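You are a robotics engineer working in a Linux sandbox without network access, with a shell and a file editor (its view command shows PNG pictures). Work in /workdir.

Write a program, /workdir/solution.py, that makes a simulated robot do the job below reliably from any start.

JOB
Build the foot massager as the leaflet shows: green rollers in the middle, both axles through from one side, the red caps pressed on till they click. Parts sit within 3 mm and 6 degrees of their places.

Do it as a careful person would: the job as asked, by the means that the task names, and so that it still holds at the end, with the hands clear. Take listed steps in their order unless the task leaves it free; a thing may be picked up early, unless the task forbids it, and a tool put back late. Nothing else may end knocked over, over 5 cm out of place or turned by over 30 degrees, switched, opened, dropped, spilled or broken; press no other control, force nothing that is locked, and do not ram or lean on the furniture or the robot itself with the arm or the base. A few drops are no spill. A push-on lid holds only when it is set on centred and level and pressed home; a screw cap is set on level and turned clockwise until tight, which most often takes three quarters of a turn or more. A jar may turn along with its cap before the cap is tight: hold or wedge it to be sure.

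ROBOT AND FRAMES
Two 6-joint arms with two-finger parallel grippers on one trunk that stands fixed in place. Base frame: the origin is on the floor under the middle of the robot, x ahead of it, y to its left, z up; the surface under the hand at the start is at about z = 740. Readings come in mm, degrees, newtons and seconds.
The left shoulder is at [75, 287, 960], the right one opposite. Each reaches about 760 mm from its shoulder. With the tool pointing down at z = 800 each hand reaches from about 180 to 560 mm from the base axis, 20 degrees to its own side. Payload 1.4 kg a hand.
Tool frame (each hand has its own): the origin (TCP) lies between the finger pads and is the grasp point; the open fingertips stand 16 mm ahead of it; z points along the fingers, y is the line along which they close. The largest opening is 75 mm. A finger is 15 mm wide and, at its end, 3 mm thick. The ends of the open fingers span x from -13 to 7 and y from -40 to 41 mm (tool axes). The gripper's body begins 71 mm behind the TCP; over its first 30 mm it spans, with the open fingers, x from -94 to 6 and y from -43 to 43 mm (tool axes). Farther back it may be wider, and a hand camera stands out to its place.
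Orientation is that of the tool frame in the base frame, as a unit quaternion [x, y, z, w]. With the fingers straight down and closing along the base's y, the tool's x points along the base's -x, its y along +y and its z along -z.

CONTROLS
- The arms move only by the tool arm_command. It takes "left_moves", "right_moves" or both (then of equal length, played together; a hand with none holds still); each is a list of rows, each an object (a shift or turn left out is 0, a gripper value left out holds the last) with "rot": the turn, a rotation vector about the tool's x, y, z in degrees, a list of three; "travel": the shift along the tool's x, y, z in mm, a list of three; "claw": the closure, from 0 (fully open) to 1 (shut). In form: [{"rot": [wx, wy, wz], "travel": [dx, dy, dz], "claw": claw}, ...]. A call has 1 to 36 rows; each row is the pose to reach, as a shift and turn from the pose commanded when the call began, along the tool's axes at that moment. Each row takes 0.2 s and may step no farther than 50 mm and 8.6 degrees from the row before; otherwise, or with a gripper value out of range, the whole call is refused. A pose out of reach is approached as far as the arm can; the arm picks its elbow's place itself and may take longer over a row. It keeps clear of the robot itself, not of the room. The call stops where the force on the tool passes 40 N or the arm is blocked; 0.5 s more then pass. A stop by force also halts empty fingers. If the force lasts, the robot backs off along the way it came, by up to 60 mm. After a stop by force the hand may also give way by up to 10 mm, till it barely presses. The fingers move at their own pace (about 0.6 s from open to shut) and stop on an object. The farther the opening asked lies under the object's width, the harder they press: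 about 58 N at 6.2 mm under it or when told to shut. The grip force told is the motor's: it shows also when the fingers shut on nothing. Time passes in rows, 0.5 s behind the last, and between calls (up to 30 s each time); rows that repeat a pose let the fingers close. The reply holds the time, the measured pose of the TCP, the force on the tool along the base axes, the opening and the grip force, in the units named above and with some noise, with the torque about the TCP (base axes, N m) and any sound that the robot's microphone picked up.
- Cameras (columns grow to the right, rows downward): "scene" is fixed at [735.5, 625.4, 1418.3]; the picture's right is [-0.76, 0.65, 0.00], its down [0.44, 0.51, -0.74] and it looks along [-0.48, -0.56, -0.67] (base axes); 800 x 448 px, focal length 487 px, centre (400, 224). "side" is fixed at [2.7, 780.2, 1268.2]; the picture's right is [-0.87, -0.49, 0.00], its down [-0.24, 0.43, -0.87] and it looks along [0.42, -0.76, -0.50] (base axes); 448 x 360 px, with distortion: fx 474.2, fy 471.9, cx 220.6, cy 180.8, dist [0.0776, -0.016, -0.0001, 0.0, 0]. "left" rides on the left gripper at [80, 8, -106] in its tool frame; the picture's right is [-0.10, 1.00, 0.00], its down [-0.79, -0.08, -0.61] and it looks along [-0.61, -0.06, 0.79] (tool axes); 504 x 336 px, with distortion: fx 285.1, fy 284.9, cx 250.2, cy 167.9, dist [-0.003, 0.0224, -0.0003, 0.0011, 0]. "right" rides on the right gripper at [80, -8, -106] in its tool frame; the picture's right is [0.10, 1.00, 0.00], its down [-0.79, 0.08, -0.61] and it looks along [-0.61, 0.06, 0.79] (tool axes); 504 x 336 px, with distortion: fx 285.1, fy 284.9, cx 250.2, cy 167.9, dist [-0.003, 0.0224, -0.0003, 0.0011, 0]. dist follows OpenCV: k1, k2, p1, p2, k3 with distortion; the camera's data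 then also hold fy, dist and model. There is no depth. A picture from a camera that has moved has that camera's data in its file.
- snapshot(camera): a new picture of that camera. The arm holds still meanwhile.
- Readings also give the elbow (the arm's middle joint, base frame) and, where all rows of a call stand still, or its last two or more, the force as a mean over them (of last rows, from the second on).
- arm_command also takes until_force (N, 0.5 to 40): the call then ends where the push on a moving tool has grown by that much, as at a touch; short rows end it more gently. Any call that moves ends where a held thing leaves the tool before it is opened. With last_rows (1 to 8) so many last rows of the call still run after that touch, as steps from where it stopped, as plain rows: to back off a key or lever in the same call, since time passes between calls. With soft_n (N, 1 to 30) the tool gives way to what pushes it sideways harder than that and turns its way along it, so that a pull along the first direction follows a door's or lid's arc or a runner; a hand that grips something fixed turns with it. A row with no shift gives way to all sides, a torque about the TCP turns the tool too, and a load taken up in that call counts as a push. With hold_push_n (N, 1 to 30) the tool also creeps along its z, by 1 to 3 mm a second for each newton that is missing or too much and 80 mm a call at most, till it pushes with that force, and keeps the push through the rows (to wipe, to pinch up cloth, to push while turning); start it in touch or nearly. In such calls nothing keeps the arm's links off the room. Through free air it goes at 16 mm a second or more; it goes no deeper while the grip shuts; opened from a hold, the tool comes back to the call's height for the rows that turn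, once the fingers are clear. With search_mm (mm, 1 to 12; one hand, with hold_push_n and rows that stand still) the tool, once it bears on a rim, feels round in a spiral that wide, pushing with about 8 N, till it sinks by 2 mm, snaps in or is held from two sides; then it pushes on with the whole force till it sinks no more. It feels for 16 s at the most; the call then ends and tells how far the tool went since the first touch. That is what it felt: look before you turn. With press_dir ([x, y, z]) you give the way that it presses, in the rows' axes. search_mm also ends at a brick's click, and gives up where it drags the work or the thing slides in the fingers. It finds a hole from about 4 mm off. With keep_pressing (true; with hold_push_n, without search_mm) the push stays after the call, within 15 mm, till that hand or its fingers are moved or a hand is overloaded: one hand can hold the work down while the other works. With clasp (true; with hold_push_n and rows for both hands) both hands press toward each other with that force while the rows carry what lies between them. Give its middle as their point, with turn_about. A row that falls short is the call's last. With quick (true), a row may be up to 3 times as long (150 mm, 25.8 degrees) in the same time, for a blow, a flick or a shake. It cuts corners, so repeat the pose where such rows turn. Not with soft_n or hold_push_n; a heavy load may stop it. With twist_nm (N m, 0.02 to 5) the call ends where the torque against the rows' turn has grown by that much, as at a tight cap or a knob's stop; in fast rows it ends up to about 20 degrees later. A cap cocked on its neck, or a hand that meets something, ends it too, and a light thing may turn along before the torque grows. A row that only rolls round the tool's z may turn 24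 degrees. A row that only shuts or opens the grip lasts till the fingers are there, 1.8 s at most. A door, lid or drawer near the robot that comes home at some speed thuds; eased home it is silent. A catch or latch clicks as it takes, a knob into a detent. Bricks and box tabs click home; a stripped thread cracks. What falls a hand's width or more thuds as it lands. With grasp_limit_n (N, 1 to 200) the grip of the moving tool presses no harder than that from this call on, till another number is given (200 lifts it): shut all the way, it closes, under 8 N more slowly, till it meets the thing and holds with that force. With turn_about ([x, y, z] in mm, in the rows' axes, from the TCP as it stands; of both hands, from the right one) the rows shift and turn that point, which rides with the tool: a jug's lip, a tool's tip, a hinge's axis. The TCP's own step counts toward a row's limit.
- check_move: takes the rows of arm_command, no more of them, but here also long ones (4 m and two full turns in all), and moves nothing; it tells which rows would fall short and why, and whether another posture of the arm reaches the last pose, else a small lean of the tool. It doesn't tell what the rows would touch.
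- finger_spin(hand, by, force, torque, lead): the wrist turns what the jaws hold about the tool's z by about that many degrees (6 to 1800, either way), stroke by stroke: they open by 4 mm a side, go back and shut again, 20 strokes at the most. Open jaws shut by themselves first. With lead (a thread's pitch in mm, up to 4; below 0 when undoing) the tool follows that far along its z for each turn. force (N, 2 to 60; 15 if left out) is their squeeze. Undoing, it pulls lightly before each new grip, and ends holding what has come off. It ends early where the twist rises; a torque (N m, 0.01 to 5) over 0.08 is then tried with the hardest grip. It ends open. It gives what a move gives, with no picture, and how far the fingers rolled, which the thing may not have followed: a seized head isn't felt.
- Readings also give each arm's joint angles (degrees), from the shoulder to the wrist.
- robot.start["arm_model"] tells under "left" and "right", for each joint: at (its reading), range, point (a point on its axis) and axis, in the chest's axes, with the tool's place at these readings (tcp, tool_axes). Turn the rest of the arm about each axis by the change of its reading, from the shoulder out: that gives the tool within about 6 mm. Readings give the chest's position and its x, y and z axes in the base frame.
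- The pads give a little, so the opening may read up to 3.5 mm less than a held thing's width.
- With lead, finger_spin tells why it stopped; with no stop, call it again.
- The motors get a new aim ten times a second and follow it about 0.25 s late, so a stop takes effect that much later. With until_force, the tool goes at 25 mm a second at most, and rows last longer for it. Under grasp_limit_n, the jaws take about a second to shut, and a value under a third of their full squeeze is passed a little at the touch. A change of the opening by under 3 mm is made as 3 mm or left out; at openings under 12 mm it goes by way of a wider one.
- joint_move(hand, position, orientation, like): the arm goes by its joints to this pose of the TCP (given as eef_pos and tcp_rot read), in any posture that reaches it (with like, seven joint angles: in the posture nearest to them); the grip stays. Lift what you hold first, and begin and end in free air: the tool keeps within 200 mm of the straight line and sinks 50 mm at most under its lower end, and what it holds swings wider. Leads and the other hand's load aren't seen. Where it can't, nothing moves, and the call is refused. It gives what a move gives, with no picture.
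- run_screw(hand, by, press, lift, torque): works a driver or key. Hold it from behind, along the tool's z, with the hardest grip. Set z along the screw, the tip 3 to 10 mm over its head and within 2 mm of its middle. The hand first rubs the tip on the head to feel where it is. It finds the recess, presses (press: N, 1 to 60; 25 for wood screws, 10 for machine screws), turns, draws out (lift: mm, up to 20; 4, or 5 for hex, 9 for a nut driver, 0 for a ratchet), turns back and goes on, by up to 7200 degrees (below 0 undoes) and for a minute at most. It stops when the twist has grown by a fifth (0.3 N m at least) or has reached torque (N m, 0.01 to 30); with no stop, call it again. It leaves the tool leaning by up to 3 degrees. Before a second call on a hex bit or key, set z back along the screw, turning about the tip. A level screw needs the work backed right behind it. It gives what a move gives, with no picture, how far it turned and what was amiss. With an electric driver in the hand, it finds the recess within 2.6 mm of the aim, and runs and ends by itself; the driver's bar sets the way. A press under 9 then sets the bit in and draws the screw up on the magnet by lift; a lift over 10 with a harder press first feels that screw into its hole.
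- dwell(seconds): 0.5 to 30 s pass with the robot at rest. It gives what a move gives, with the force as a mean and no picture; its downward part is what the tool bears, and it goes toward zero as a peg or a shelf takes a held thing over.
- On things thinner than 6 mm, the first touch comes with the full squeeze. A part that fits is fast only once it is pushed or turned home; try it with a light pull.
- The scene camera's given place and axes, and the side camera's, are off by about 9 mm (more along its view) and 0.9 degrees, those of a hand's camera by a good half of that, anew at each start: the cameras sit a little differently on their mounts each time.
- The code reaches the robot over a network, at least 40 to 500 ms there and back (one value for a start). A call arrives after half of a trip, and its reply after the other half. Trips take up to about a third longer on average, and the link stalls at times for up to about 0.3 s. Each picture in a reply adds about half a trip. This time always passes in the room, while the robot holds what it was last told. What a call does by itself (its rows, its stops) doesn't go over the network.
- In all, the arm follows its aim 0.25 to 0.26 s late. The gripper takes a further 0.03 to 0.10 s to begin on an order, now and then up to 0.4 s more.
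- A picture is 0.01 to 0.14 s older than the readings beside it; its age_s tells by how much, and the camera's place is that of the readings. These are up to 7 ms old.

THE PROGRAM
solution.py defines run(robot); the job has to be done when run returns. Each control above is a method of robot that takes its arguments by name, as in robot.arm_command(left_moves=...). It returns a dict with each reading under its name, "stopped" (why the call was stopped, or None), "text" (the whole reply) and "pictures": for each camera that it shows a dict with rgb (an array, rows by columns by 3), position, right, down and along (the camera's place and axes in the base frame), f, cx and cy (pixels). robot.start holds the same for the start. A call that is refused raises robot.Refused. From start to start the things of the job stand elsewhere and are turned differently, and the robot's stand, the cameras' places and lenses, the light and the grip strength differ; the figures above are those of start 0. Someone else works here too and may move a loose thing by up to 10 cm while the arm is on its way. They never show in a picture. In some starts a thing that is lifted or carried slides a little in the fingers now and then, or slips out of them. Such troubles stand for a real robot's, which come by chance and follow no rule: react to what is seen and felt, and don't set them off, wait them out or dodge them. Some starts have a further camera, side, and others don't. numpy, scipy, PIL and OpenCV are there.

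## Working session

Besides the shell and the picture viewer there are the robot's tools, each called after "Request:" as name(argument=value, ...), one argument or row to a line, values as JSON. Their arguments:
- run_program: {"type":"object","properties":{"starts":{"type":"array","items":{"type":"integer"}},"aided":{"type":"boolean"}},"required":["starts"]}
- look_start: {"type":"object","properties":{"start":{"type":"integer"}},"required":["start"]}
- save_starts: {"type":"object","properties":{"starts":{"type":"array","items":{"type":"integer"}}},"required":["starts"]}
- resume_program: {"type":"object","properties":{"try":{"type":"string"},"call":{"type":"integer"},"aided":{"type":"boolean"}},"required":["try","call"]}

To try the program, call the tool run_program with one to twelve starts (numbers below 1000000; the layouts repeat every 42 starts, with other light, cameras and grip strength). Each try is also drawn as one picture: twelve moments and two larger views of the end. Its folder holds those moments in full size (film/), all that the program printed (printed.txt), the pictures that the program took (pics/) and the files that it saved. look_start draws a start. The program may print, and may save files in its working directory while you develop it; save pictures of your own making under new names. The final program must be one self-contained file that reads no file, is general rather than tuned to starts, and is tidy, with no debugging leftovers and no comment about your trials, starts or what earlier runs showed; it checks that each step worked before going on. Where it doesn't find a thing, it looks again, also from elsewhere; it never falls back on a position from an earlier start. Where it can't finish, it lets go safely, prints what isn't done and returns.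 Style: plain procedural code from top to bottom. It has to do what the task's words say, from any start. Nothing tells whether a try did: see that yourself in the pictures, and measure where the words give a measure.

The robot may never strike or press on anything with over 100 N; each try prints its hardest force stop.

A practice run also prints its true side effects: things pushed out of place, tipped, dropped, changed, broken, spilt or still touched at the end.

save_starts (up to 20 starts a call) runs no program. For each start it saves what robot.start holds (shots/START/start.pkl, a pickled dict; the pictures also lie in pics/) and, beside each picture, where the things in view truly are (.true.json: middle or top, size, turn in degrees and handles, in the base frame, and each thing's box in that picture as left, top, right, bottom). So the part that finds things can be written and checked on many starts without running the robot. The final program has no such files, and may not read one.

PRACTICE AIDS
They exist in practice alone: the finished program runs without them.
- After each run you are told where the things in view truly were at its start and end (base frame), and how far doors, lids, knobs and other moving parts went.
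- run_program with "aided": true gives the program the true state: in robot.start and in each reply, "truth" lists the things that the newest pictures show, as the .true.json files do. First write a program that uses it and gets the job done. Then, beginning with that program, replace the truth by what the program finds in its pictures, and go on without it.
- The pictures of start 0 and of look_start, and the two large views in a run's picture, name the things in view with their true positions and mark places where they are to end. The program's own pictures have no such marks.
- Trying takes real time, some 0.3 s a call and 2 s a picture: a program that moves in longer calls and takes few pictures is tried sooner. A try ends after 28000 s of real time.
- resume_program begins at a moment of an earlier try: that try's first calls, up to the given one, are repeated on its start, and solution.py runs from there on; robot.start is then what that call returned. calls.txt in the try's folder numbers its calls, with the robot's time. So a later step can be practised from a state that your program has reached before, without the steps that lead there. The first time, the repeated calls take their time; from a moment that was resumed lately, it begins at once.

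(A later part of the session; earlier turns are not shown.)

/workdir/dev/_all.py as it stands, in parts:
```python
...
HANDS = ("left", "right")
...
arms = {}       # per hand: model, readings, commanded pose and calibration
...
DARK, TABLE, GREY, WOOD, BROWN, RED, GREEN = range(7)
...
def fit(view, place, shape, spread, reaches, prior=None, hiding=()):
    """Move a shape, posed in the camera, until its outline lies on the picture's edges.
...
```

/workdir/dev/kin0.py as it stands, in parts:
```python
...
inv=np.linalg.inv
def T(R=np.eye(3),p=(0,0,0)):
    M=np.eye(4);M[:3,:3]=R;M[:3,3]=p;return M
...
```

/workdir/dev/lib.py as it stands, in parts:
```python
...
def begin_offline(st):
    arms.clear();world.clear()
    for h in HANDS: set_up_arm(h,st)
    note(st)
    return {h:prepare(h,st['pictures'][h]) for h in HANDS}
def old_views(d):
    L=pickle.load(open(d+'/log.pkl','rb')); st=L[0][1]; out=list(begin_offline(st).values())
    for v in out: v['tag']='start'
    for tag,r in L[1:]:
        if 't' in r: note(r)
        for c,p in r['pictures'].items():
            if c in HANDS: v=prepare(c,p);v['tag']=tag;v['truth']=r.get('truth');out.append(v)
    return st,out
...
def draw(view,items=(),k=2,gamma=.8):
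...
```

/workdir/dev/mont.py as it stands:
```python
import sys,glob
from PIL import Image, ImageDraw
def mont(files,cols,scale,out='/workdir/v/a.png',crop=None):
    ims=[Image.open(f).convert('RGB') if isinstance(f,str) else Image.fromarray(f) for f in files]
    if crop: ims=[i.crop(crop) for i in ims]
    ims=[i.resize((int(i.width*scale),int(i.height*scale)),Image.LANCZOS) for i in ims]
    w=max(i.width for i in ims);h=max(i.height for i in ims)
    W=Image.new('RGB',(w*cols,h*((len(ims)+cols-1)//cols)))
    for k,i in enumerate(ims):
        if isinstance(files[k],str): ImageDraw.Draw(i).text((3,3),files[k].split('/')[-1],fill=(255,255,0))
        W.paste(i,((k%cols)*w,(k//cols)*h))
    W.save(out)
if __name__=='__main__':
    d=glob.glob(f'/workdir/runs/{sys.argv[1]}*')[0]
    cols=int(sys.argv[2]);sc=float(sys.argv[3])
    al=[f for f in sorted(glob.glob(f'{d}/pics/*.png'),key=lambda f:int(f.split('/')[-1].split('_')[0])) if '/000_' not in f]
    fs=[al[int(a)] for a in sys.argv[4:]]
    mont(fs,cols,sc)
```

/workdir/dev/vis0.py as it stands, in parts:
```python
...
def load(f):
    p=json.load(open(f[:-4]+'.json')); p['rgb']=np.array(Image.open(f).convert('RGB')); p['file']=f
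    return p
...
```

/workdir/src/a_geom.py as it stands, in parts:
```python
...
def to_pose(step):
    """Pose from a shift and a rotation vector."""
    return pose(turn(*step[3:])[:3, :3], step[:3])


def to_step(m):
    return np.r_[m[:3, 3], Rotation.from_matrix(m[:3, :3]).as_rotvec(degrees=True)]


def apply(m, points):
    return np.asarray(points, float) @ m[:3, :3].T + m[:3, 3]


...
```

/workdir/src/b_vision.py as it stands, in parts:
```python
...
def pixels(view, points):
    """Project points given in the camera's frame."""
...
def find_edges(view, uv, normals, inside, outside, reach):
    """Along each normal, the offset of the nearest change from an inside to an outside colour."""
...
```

View /workdir/v/a.png

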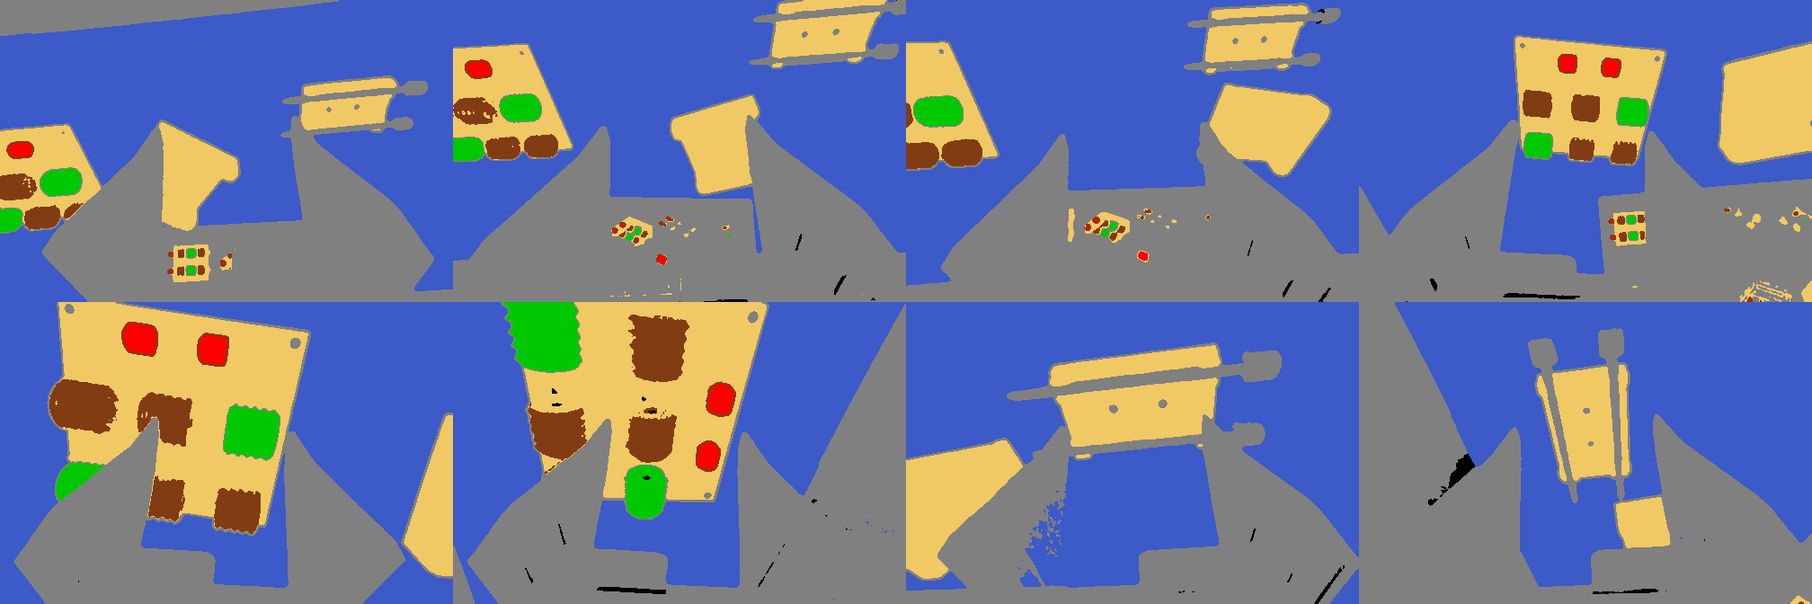

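```bash
cd /workdir/dev; cat > t11.py <<'E'
from lib import *
from scipy.optimize import least_squares
st,V=old_views('/workdir/runs/007_start33')
v=[x for x in V if x['tag']=='open' and x['hand']=='right'][0]
X=inv(arms['right']['mount']@to_pose(np.array([2.3,2,-5.5,-.1,.33,.15])))
obs=dict(apex=[(1,37.5,808,108),(1,15,697,100),(-1,37.5,428,80),(-1,15,537,86)],kink=[(1,37.5,868,192),(1,15,746,185),(-1,37.5,355,152),(-1,15,484,170)],
 k2=[(1,37.5,1092,413),(1,15,925,404),(-1,37.5,150,317),(-1,15,303,364)],base=[(1,37.5,1127,472),(1,15,941,462)],rear=[(1,37.5,791,150),(1,15,682,140),(-1,37.5,436,125),(-1,15,545,130)])
for k,o in obs.items():
    r=least_squares(lambda p:np.ravel([pixels(v,apply(X,[p[0],s*(g+p[1]),p[2]]))-((np.array([a,b])-.75)/2.5+[0,100]) for s,g,a,b in o]),[0,0,0.]);print(k,r.x,abs(r.fun).max())
E
python3 t11.py
```

```text
apex [ 3.47  1.91 14.32] 1.7155932095876096
kink [ 0.9   9.39 -9.82] 1.8971979182691427
k2 [  3.46  24.87 -55.07] 11.661846981444853
base [  7.06  22.34 -67.45] 0.18979145363567795
rear [-4.88 -0.21 10.71] 1.7947604817946399
```

```bash
cd /workdir/dev; cat > t12.py <<'E'
from lib import *
P0=np.array([(-40,1.5,-22),(-5,0,12),(3,.7,15),(3,3,14.5),(1.5,9,-10),(3.5,22.5,-52.)])
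def samples(view,place,P):
    out=[]
    for s in (1,-1):
        Q=(P+[0,view['gap']/2,0])*[1,s,1];uv=pixels(view,apply(place,Q))
        for i in range(len(P)-1):
            d=uv[i+1]-uv[i];l=norm(d);n=s*np.array([d[1],-d[0]])/l
            if view['gap']<25 and i<2: continue
            m=max(2,int(l/3))
            for t in (np.arange(m)+.5)/m: out.append((s,i,t,*n))
    return np.array(out)
def pts(view,P,S):
    i=S[:,1].astype(int);t=S[:,2:3];X=P[i]*(1-t)+P[i+1]*t+[0,view['gap']/2,0];X[:,1]*=S[:,0];return X
def ol(view,place,solids,hiding):
    S=samples(view,place,solids[0]);return pts(view,solids[0],S),S[:,3:5]
shape=dict(solids=[P0],outline=ol,inside=[GREY,DARK],outside=[TABLE,WOOD,BROWN,GREEN,RED],rough=.4)
cams=[]
for s in range(45):
    if s in(25,33,18): st,V=old_views(f'/workdir/runs/007_start{s}');V=[v for v in V if v['tag'] in('start','open')]
    else: V=list(begin_offline(pickle.load(open(f'/workdir/shots/{s}/start.pkl','rb'))).values())
    for h in HANDS:
        c=dict(s=s,h=h,V=[v for v in V if v['hand']==h],nom=arms[h]['mount'].copy())
        pl,n,sh,_=fit(c['V'][0],inv(c['nom']),shape,[5,5,5,.5,.5,.5],[30,20,12,8,5,3,3])
        c['e']=to_step(inv(c['nom'])@inv(pl));c['n']=n;cams.append(c)
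print(sorted(c['n'] for c in cams)[:8])
P=P0.copy();sg=np.array([3.5,3.5,6,.35,.35,.35])
def res(c,P,e): 
    pl=inv(c['nom']@to_pose(e));return np.concatenate([(pixels(v,apply(pl,pts(v,P,S)))*S[:,3:5]).sum(1)-t for v,S,t in c['m']])
for it in range(8):
    A=np.eye(18)/25;b=(P0-P).ravel()/25;keep=[];al=[]
    for c in cams:
        pl=inv(c['nom']@to_pose(c['e']));c['m']=[]
        for v in c['V']:
            S=samples(v,pl,P);uv=pixels(v,apply(pl,pts(v,P,S)));o=find_edges(v,uv,S[:,3:5],shape['inside'],shape['outside'],5 if it<3 else 3);k=~np.isnan(o)
            c['m'].append((v,S[k],(uv*S[:,3:5]).sum(1)[k]+o[k]))
        r=res(c,P,c['e']);w=1/np.sqrt(1+(r/.4)**2);al.append(r)
        Jg=np.vstack([np.array([(res(c,P+e.reshape(6,3)*.01,c['e'])-r)/.01 for e in np.eye(18)]).T*w[:,None],np.zeros((6,18))])
        Jv=np.vstack([np.array([(res(c,P,c['e']+e*.01)-r)/.01 for e in np.eye(6)]).T*w[:,None],np.diag(1/sg)]);r=np.r_[r*w,c['e']/sg]
        Pi=np.linalg.pinv(Jv);N=Jg-Jv@(Pi@Jg);A+=N.T@N;b-=N.T@r;keep.append((Pi,Jg,r))
    d=np.linalg.solve(A,b);P+=d.reshape(6,3)
    for c,(Pi,Jg,r) in zip(cams,keep): c['e']=c['e']-Pi@(r+Jg@d)
print(P,np.median(abs(np.concatenate(al))))
E=np.array([c['e'] for c in cams]);print(E[0::2].mean(0),E[1::2].mean(0),E.std(0),abs(E).max(0))
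for c in cams:
    if c['s'] in(25,33,18): print(c['s'],c['h'],c['e'])
shape['solids']=[P]
mont([draw(c['V'][0],[(inv(c['nom']@to_pose(c['e'])),shape)],3)[330:850,200:1300] for c in cams[4:6]],2,.85)
E
OMP_NUM_THREADS=1 python3 t12.py
```

```text
[95, 97, 100, 100, 102, 106, 108, 113]
[[-42.21   1.67 -24.47]
 [ -6.99  -0.23  14.21]
 [  4.17   0.28  16.47]
 [  5.17   2.71  16.02]
 [  5.41   7.48 -11.49]
 [  5.66  22.18 -47.25]] 0.14957690238952637
[-0.36  0.58 -0.24  0.04  0.06  0.02] [ 0.33 -0.44  0.31 -0.03 -0.   -0.06] [2.68 2.91 5.76 0.21 0.2  0.26] [ 8.1   7.45 16.89  0.66  0.67  0.67]
18 left [-1.74  1.    9.2   0.1   0.51  0.27]
18 right [-0.44 -1.    1.5  -0.   -0.67 -0.1 ]
25 left [ 0.58  4.49  2.42  0.45 -0.51  0.07]
25 right [ 1.3   0.33 -2.58 -0.42 -0.33 -0.33]
33 left [-2.63  1.07 -2.25  0.25  0.55  0.37]
33 right [ 3.57 -1.47 -0.79 -0.26  0.22  0.16]
```

View /workdir/v/a.png

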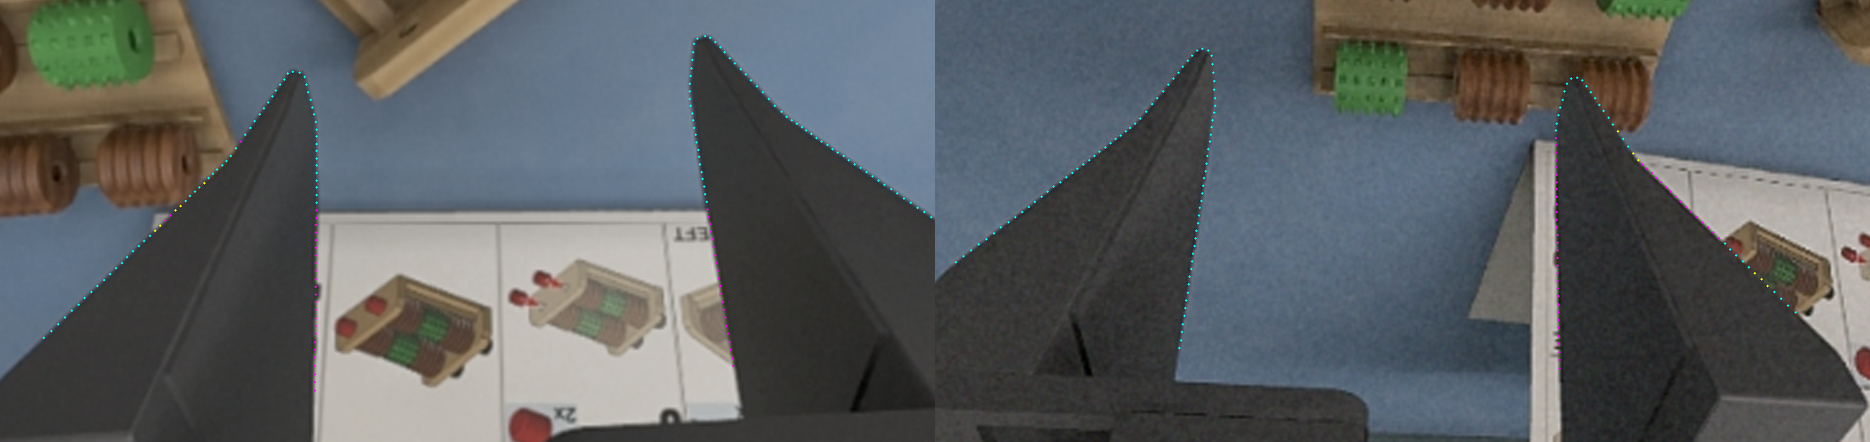

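```bash
cd /workdir; ls; ls src dev runs; cat src/a_geom.py
```

```text
dev
pics
runs
shots
solution.py
src
start0
tab.py
v
dev:
_all.py
base0.py
cal18.pkl
cal25.pkl
cal33.pkl
calall.pkl
e1.py
e2.py
e3.py
e4.py
kin0.py
lib.py
mont.py
t1.pkl
t1.py
t10.py
t11.py
t12.py
t2.py
t3.py
t4.py
t5.py
t6.py
t7.py
t8.py
t9.py
vis0.py

runs:
004_start3
005_start27
006_start27
007_start18
007_start25
007_start33
008_start25
008_start33

src:
a_geom.py
b_vision.py
"""Assemble the foot massager with two soft arms, guided by the hand cameras.

Lengths are in mm and angles in degrees. Poses are 4x4 matrices in the base frame, and
every part has its axis along its own x.
"""
import itertools

import cv2
import numpy as np
from numpy.linalg import inv, norm
from scipy import ndimage
from scipy.spatial.transform import Rotation

HANDS = ("left", "right")
SIDE = {"left": 1, "right": -1}
OTHER = {"left": "right", "right": "left"}
JOINTS = [0, 1, 3, 4, 5, 6]
RAD = np.pi / 180

arms = {}       # per hand: model, readings, commanded pose and calibration
world = {}      # the robot and what is known of the table and the things on it


class GiveUp(Exception):
    """The job cannot be carried on."""


# ---------------------------------------------------------------- poses

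def pose(rotation=np.eye(3), position=(0, 0, 0)):
    m = np.eye(4)
    m[:3, :3] = rotation
    m[:3, 3] = position
    return m


def shift(x=0.0, y=0.0, z=0.0):
    return pose(position=(x, y, z))


def turn(x=0.0, y=0.0, z=0.0):
    return pose(cv2.Rodrigues(np.array([x, y, z], float) * RAD)[0])


def to_pose(step):
    """Pose from a shift and a rotation vector."""
    return pose(turn(*step[3:])[:3, :3], step[:3])


def to_step(m):
    return np.r_[m[:3, 3], Rotation.from_matrix(m[:3, :3]).as_rotvec(degrees=True)]


def apply(m, points):
    return np.asarray(points, float) @ m[:3, :3].T + m[:3, 3]


def flat(x, y, z, yaw):
    return shift(x, y, z) @ turn(z=yaw)


def yaw_of(m):
    return np.arctan2(m[1, 0], m[0, 0]) / RAD


def wrap(angle, period=360):
    return (angle + period / 2) % period - period / 2


def between(a, b, share):
    step = to_step(inv(a) @ b)
    return a @ to_pose(step * share)


def gap_between(a, b):
    """Distance and angle from one pose to another."""
    step = to_step(inv(a) @ b)
    return norm(step[:3]), norm(step[3:])


def downward(heading=0.0, pitch=0.0, lean=0.0):
    """Fingers down, camera looking along heading; pitch tips the fingers that way."""
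    return turn(z=heading) @ turn(x=lean) @ turn(y=-pitch) @ turn(y=180)


# ---------------------------------------------------------------- kinematics

def cross_matrix(v):
    return np.array([[0, -v[2], v[1]], [v[2], 0, -v[0]], [-v[1], v[0], 0]])


def set_up_arm(hand, start):
    model = start["arm_model"][hand]
    chest = np.array(start["chest position"], float)
    axes = np.array(model["axis"], float)[JOINTS]
    axes /= norm(axes, axis=1, keepdims=True)
    points = np.array(model["point"], float)[JOINTS] + chest
    twists = np.zeros((6, 4, 4))
    for twist, axis, point in zip(twists, axes, points):
        twist[:3, :3] = cross_matrix(axis)
        twist[:3, 3] = np.cross(point, axis)
    home = pose(Rotation.from_matrix(np.array(model["tool_axes"]).T).as_matrix(),
                np.array(model["tcp"]) + chest)
    arms[hand] = dict(axes=axes, points=points, twists=twists, squares=twists @ twists, home=home,
                      at=np.array(model["at"], float)[JOINTS],
                      limits=np.array(model["range"], float)[JOINTS],
                      zero=np.zeros(6), droop=np.zeros(6), mount_error=np.zeros(6), held=None)
    arms[hand]["command"] = home
    arms[hand]["mount"] = inv(home) @ given_camera(start["pictures"][hand])


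def given_camera(picture):
    axes = np.array([picture["right"], picture["down"], picture["along"]], float).T
    return pose(Rotation.from_matrix(axes).as_matrix(), picture["position"])


def chain(hand, q):
    """Tool pose at the joint angles q, with each joint's axis and a point on it."""
    arm = arms[hand]
    angle = ((q - arm["at"]) * RAD)[:, None, None]
    links = np.eye(4) + np.sin(angle) * arm["twists"] + (1 - np.cos(angle)) * arm["squares"]
    for i in range(1, 6):
        links[i] = links[i - 1] @ links[i]
    axes = np.einsum("nij,nj->ni", links[:, :3, :3], arm["axes"])
    points = np.einsum("nij,nj->ni", links[:, :3, :3], arm["points"]) + links[:, :3, 3]
    return links[5] @ arm["home"], axes, points


def forward(hand, q):
    return chain(hand, q)[0]


def jacobian(axes, points, at):
    """Shift of the point `at` and turn, per degree of each joint."""
    return np.vstack([np.cross(axes, at - points).T * RAD, axes.T])


def inverse(hand, goal, seed):
    """Joint angles near seed that give the pose, or None."""
    q = np.array(seed, float)
    for _ in range(25):
        now, axes, points = chain(hand, q)
        error = np.r_[goal[:3, 3] - now[:3, 3],
                      cv2.Rodrigues(goal[:3, :3] @ now[:3, :3].T)[0].ravel() / RAD]
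        if abs(error).max() < 0.01:
            return q
        step = np.linalg.lstsq(jacobian(axes, points, now[:3, 3]), error, rcond=1e-5)[0]
        q += step / max(1, abs(step).max() / 25)
    return None


def joints_for(hand, goal, seed=None):
    """Joint readings at which the tool truly has this pose, or None if out of reach."""
    arm = arms[hand]
    if seed is None:
        way = goal[:3, 3] - arm["points"][0]
        swing = np.arctan2(way[1], way[0]) / RAD
        heading = np.arctan2(-goal[0, 1], goal[1, 1]) / RAD
        seed = np.array([swing * arm["axes"][0, 2], 35, 90, 55, 90,
                         wrap(heading - swing) * np.sign(arm["axes"][5, 2])])
    q = inverse(hand, goal, seed + arm["zero"])
    if q is None or joint_room(hand, q - arm["zero"]) < 2:
        return None
    return q - arm["zero"]


def joint_room(hand, q):
    """Degrees to the nearest joint stop or to a stretched elbow."""
    limits = arms[hand]["limits"]
    return min((q - limits[:, 0]).min(), (limits[:, 1] - q).min(), q[2] - 15)


def tool(hand, q=None):
    """Where the tool truly is."""
    arm = arms[hand]
    return forward(hand, (arm["q"] if q is None else q) + arm["zero"])


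def mount(hand):
    return arms[hand]["mount"] @ to_pose(arms[hand]["mount_error"])


def note(reply):
    """Keep the readings of a reply."""
    for hand in HANDS:
        arm = arms[hand]
        told = np.array(reply[hand + "_joint angles"], float)[JOINTS]
        read = pose(Rotation.from_quat(reply[hand + "_tcp_rot"]).as_matrix(), reply[hand + "_eef_pos"])
        q = inverse(hand, read, told)
        arm["q"] = told if q is None or abs(q - told).max() > 1 else q
        arm["gap"] = reply[hand + "_finger_gap"]
        arm["force"] = np.array(reply[hand + "_force"], float)
    return reply
```

```bash
cd /workdir; cat src/b_vision.py; cat dev/lib.py; cat dev/kin0.py; cat dev/mont.py
```

```text
# ---------------------------------------------------------------- pictures

DARK, TABLE, GREY, WOOD, BROWN, RED, GREEN = range(7)


def prepare(hand, given):
    """Balance a picture on the blue of the table and sort its pixels by colour."""
    arm = arms[hand]
    rgb = np.asarray(given["rgb"], np.float32)
    smooth = cv2.GaussianBlur(rgb, (0, 0), 0.9) + 2
    red, blue = np.log(smooth[..., 0] / smooth[..., 1]), np.log(smooth[..., 2] / smooth[..., 1])
    lit = smooth[..., 1] > 45
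    if "cast" in arm:
        table = lit & (np.hypot(red - arm["cast"][0], blue - arm["cast"][1]) < 0.08)
    else:
        table = lit & (blue - red > np.percentile((blue - red)[lit], 96) - 0.1)
    if "cast" not in arm or table.mean() > 0.15:
        found = np.array([np.median(red[table]), np.median(blue[table]), np.median(smooth[..., 1][table])])
        arm["cast"] = 0.7 * arm.get("cast", found) + 0.3 * found
    red_cast, blue_cast = arm["cast"][0] + 0.19, arm["cast"][1] - 0.18
    red, blue = red - red_cast, blue - blue_cast
    label = np.full(red.shape, GREY, np.uint8)
    label[(blue - red > 0.2) & (blue > 0.05)] = TABLE
    label[(red - blue > 0.3) & (red > 0.05)] = WOOD
    label[(red > 0.12 - 0.52 * blue) & (red > 0.24) & (blue < -0.05)] = BROWN
    label[red > 0.58 - 0.25 * blue] = RED
    label[(red < -0.16) & (blue < -0.22)] = GREEN
    label[smooth.max(axis=2) < 18] = DARK
    q = inverse(hand, given_camera(given) @ inv(arm["mount"]), arm["q"])
    return dict(hand=hand, label=label, q=arm["q"] if q is None else q, gap=arm["gap"],
                rgb=rgb * np.exp([-red_cast, 0, -blue_cast]).astype(np.float32),
                light=smooth[..., 1] / arm["cast"][2],
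                focus=np.array([given["f"], given.get("fy", given["f"])]),
                centre=np.array([given["cx"], given["cy"]]), dist=np.array(given.get("dist", np.zeros(5))))


def snap(hand):
    return prepare(hand, world["robot"].snapshot(camera=hand)["pictures"][hand])


def camera(view):
    return tool(view["hand"], view["q"]) @ mount(view["hand"])


def pixels(view, points):
    """Project points given in the camera's frame."""
    depth = np.maximum(points[..., 2], 5.0)
    x, y = np.clip(points[..., 0] / depth, -1.6, 1.6), np.clip(points[..., 1] / depth, -1.6, 1.6)
    k1, k2, p1, p2, k3 = view["dist"]
    r = x * x + y * y
    scale = 1 + r * (k1 + r * (k2 + r * k3))
    return np.stack([x * scale + 2 * p1 * x * y + p2 * (r + 2 * x * x),
                     y * scale + p1 * (r + 2 * y * y) + 2 * p2 * x * y], -1) * view["focus"] + view["centre"]


def project(view, points):
    return pixels(view, apply(inv(camera(view)), points))


def lookup(image, uv, outside=0):
    """Values of an image at the nearest pixels."""
    column, row = np.round(uv[..., 0]).astype(int), np.round(uv[..., 1]).astype(int)
    inside = (column >= 0) & (column < image.shape[1]) & (row >= 0) & (row < image.shape[0])
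    return np.where(inside, image[row * inside, column * inside], outside)


# ---------------------------------------------------------------- fitting outlines

def outline(view, place, solids, hiding=(), spacing=3.0):
    """Points on the outline of convex solids posed in the camera, with outward normals."""
    hulls = []
    for corners in list(solids) + list(hiding):
        uv = pixels(view, apply(place, corners))
        order = cv2.convexHull(uv.astype(np.float32), returnPoints=False)[:, 0]
        edge = np.roll(uv[order], -1, 0) - uv[order]
        length = np.maximum(norm(edge, axis=1), 1e-6)
        hulls.append((corners[order], uv[order], length, edge[:, ::-1] * [1, -1] / length[:, None]))
    points, normals = [], []
    for i, (corners, _, length, normal) in enumerate(hulls[:len(solids)]):
        ends = np.cumsum(length)
        along = np.arange(spacing / 2, ends[-1], max(spacing, ends[-1] / 400))
        k = np.searchsorted(ends, along)
        share = ((ends[k] - along) / length[k])[:, None]
        point = corners[k] * share + np.roll(corners, -1, 0)[k] * (1 - share)
        beyond = pixels(view, apply(place, point)) + 2 * normal[k]
        keep = np.ones(len(k), bool)
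        for j, (_, uv, _, out) in enumerate(hulls):
            if j != i:
                keep &= (beyond @ out.T - (uv * out).sum(1)).max(1) > 1
        points.append(point[keep])
        normals.append(normal[k][keep])
    return np.concatenate(points), np.concatenate(normals)


def find_edges(view, uv, normals, inside, outside, reach):
    """Along each normal, the offset of the nearest change from an inside to an outside colour."""
    steps = np.arange(-reach - 4, reach + 4.1, 0.5)
    lines = (uv[:, None] + steps[:, None] * normals[:, None]).astype(np.float32)
    label = lookup(view["label"], lines, DARK)
    count = len(steps) - 16
    within, without = np.isin(label, inside), np.isin(label, outside)
    votes = np.minimum(sum(within[:, i:i + count].astype(int) for i in range(1, 6)),
                       sum(without[:, i:i + count].astype(int) for i in range(11, 16)))
    sharp = sum(within[:, i:i + count].astype(int) + without[:, 16 - i:16 - i + count] for i in range(1, 8))
    score = np.where(votes >= 4, sharp - 4 * abs(steps[8:-8]) / reach, -9)
    best = score.argmax(1)
    rows = np.arange(len(uv))
    colour = cv2.remap(view["rgb"], lines[..., 0], lines[..., 1], cv2.INTER_LINEAR)
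    window = colour[rows[:, None], best[:, None] + np.arange(2, 15)]
    window = window - 0.85 * window.mean(2, keepdims=True)
    first, last = window[:, :2].mean(1, keepdims=True), window[:, -2:].mean(1, keepdims=True)
    share = ((window - last) * (first - last)).sum(2) / (((first - last) ** 2).sum(2) + 1e-6)
    offset = steps[best + 3] - 0.25 + 0.5 * np.clip(share[:, 1:-1], -0.2, 1.2).sum(1)
    return np.where(score[rows, best] > -9, offset, np.nan)


def fit(view, place, shape, spread, reaches, prior=None, hiding=()):
    """Move a shape, posed in the camera, until its outline lies on the picture's edges.

    spread says how far it may be from prior along and about its own axes. Gives the pose, the
    number of outline points that agree, their share of the edges found and the information matrix.
    """
    prior = place if prior is None else prior
    stiff = np.diag(1 / np.square(spread))
    agree, share, information = 0, 0.0, np.zeros((6, 6))
    for reach in reaches:
        points, normals = shape["outline"](view, place, shape["solids"], hiding)
        if len(points) < 6:
            break
        uv = pixels(view, apply(place, points))
        offset = find_edges(view, uv, normals, shape["inside"], shape["outside"], reach)
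        seen = ~np.isnan(offset)
        if seen.sum() < 6:
            return place, 0, 0.0, np.zeros((6, 6))
        points, normals, offset = points[seen], normals[seen], offset[seen]
        target = (uv[seen] * normals).sum(1) + offset
        scale = max(shape["rough"], reach / 5)
        for _ in range(4):
            now = (pixels(view, apply(place, points)) * normals).sum(1)
            slope = np.stack([(pixels(view, apply(place @ nudge, points)) * normals).sum(1) - now
                              for nudge in NUDGES], 1) / 0.01
            error = target - now
            weight = 1 / (1 + (error / scale) ** 2) / (2.5 * scale) ** 2
            information = slope.T @ (slope * weight[:, None])
            pull = slope.T @ (error * weight) - stiff @ to_step(inv(prior) @ place)
            place = place @ to_pose(np.linalg.solve(information + stiff, pull))
        agree = int((abs(error) < 2 * scale).sum())
        share = agree / len(error)
    return place, agree, share, information


NUDGES = [to_pose(0.01 * row) for row in np.eye(6)]


def masks(view, place, solids, rim):
    """The shape's area in the picture and a rim around it."""
    area = np.zeros(view["label"].shape, np.uint8)
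    for corners in solids:
        uv = np.round(pixels(view, apply(place, corners))).astype(np.int32)
        cv2.fillConvexPoly(area, cv2.convexHull(uv), 1)
    return area, cv2.dilate(area, np.ones((2 * rim + 1, 2 * rim + 1), np.uint8)) - area


def slide(view, place, shape, reach):
    """Shift a shape across the picture to where it covers its own colour best."""
    area, rim = masks(view, place, shape["solids"], 6)
    if area.sum() < 20:
        return place, -np.inf
    x, y, width, height = cv2.boundingRect(area + rim)
    own = np.isin(view["label"], shape["inside"]).astype(np.float32)
    foreign = np.isin(view["label"], shape["outside"]).astype(np.float32)
    score = 0
    for image, stencil in ((0.3 * own - foreign, area), (0.5 * (foreign - own), rim)):
        image = np.pad(image, reach)[y:y + height + 2 * reach, x:x + width + 2 * reach]
        score = score + cv2.matchTemplate(image, stencil[y:y + height, x:x + width].astype(np.float32), cv2.TM_CCORR)
    row, column = np.unravel_index(score.argmax(), score.shape)
    step = (np.array([column, row]) - reach) / view["focus"] * place[2, 3]
    return shift(step[0], step[1]) @ place, score.max() / area.sum()


"""offline access to the solution's pieces"""
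import glob,pickle,os
_src=''.join(open(f).read() for f in sorted(glob.glob('/workdir/src/[a-y]_*.py')))
open('/workdir/dev/_all.py','w').write(_src)
exec(compile(_src,'/workdir/dev/_all.py','exec'))
np.set_printoptions(precision=2,suppress=True,linewidth=200)
from PIL import Image
from mont import mont
def begin_offline(st):
    arms.clear();world.clear()
    for h in HANDS: set_up_arm(h,st)
    note(st)
    return {h:prepare(h,st['pictures'][h]) for h in HANDS}
def old_views(d):
    L=pickle.load(open(d+'/log.pkl','rb')); st=L[0][1]; out=list(begin_offline(st).values())
    for v in out: v['tag']='start'
    for tag,r in L[1:]:
        if 't' in r: note(r)
        for c,p in r['pictures'].items():
            if c in HANDS: v=prepare(c,p);v['tag']=tag;v['truth']=r.get('truth');out.append(v)
    return st,out
PAL=np.array([(0,0,0),(60,90,200),(128,128,128),(240,200,100),(130,60,20),(255,0,0),(0,200,0)],np.uint8)
def draw(view,items=(),k=2,gamma=.8):
    im=cv2.resize((255*(view['rgb'].clip(0,255)/255)**gamma).astype(np.uint8),None,fx=k,fy=k,interpolation=cv2.INTER_CUBIC)
    for place,shape in items:
        P,N=shape['outline'](view,place,shape['solids'],());uv=pixels(view,apply(place,P))
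        if len(uv)==0: continue
        o=find_edges(view,uv,N,shape['inside'],shape['outside'],3)
        for u,x in zip(uv,o): cv2.circle(im,tuple(int(round(a)) for a in (u+.5)*k-.5),1 if k>2 else 0,(255,0,255) if np.isnan(x) else (0,255,255) if abs(x)<2*shape['rough'] else (255,255,0),-1)
    return im
import time, pickle
import numpy as np
from scipy.spatial.transform import Rotation as Rot
np.set_printoptions(precision=2, suppress=True, linewidth=200)
inv=np.linalg.inv
def T(R=np.eye(3),p=(0,0,0)):
    M=np.eye(4);M[:3,:3]=R;M[:3,3]=p;return M
def ex(v): return T(Rot.from_rotvec(v[3:],degrees=True).as_matrix(),v[:3])
def lg(M): return np.r_[M[:3,3],Rot.from_matrix(M[:3,:3]).as_rotvec(degrees=True)]
def ap(M,P): return np.asarray(P,float)@M[:3,:3].T+M[:3,3]
LOG=[];S={};CMD={};J=[0,1,3,4,5,6]
def note(r,tag=''):
    S.update({k:v for k,v in r.items() if k!='pictures'})
    r={k:v for k,v in r.items() if k not in('scene','left','right','side')}
    r['cmd']=dict(CMD)
    LOG.append((tag,r)); return r
def fk(h,q):
    m=S['arm_model'][h];M=np.eye(4);ax=[]
    for k,i in enumerate(J):
        a=np.array(m['axis'][i],float);a/=np.linalg.norm(a);pt=np.array(m['point'][i],float)+[0,0,960]
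        ax.append((M[:3,:3]@a,ap(M,pt)))
        R=Rot.from_rotvec(a*(q[k]-m['at'][i]),degrees=True).as_matrix();M=M@T(R,pt-R@pt)
    M=M@T(Rot.from_matrix(np.array(m['tool_axes']).T).as_matrix(),np.array(m['tcp'])+[0,0,960])
    return M,np.array([np.r_[np.cross(a,M[:3,3]-pt)*np.pi/180,a] for a,pt in ax]).T
def ik(h,G,q):
    q=np.array(q,float)
    for i in range(30):
        M,Jc=fk(h,q);e=np.r_[G[:3,3]-M[:3,3],lg(G@inv(M))[3:]]
        d=np.linalg.solve(Jc,e);q+=d/max(1,abs(d).max()/15)
        if abs(d).max()<1e-4:break
    return q
def qr(h): return np.array(S[h+'_joint angles'])[J]
def tool(h): return T(Rot.from_quat(S[h+'_tcp_rot']).as_matrix(),S[h+'_eef_pos'])
def down(yaw=0,pitch=0,roll=0):
    return Rot.from_euler('ZYX',[yaw,-pitch,roll],degrees=True).as_matrix()@np.diag([-1.,1,-1])
def send(robot,h,G,claw=None,hold=0,tag='',step=25,**k):
    d=lg(inv(CMD[h])@G);n=int(max(1,np.ceil(np.linalg.norm(d[:3])/step),np.ceil(np.linalg.norm(d[3:])/7)))
    rows=[dict(travel=(d[:3]*i/n).tolist(),rot=(d[3:]*i/n).tolist(),**({} if claw is None else {'claw':claw})) for i in list(range(1,n+1))+[n]*hold]
    CMD[h]=G
    r=note(robot.arm_command(**{h+'_moves':rows},**k),tag)
    if r['stopped'] or 'out of reach' in r['text']: print(tag,r['stopped'],[l for l in r['text'].split('\n') if 'reach' in l]); CMD[h]=tool(h)
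    return r
def snap(robot,c,tag=''): return note(robot.snapshot(camera=c),tag)
def look(robot,h,tgt,dist,heading,pitch,ang=30,tag='',claw=None,roll=0):
    R=down(heading,pitch,roll);a=np.radians(ang)
    p=np.array(tgt,float)-R@(np.array([80,0,-106.])+dist*np.array([-np.sin(a),0,np.cos(a)]))
    send(robot,h,T(R,p),claw,1,tag);snap(robot,h,tag)
def begin(robot):
    note(robot.start,'start')
    for h in('left','right'): CMD[h]=tool(h)
def dump(): pickle.dump(LOG,open('log.pkl','wb'))
import sys,glob
from PIL import Image, ImageDraw
def mont(files,cols,scale,out='/workdir/v/a.png',crop=None):
    ims=[Image.open(f).convert('RGB') if isinstance(f,str) else Image.fromarray(f) for f in files]
    if crop: ims=[i.crop(crop) for i in ims]
    ims=[i.resize((int(i.width*scale),int(i.height*scale)),Image.LANCZOS) for i in ims]
    w=max(i.width for i in ims);h=max(i.height for i in ims)
    W=Image.new('RGB',(w*cols,h*((len(ims)+cols-1)//cols)))
    for k,i in enumerate(ims):
        if isinstance(files[k],str): ImageDraw.Draw(i).text((3,3),files[k].split('/')[-1],fill=(255,255,0))
        W.paste(i,((k%cols)*w,(k//cols)*h))
    W.save(out)
if __name__=='__main__':
    d=glob.glob(f'/workdir/runs/{sys.argv[1]}*')[0]
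    cols=int(sys.argv[2]);sc=float(sys.argv[3])
    al=[f for f in sorted(glob.glob(f'{d}/pics/*.png'),key=lambda f:int(f.split('/')[-1].split('_')[0])) if '/000_' not in f]
    fs=[al[int(a)] for a in sys.argv[4:]]
    mont(fs,cols,sc)
```

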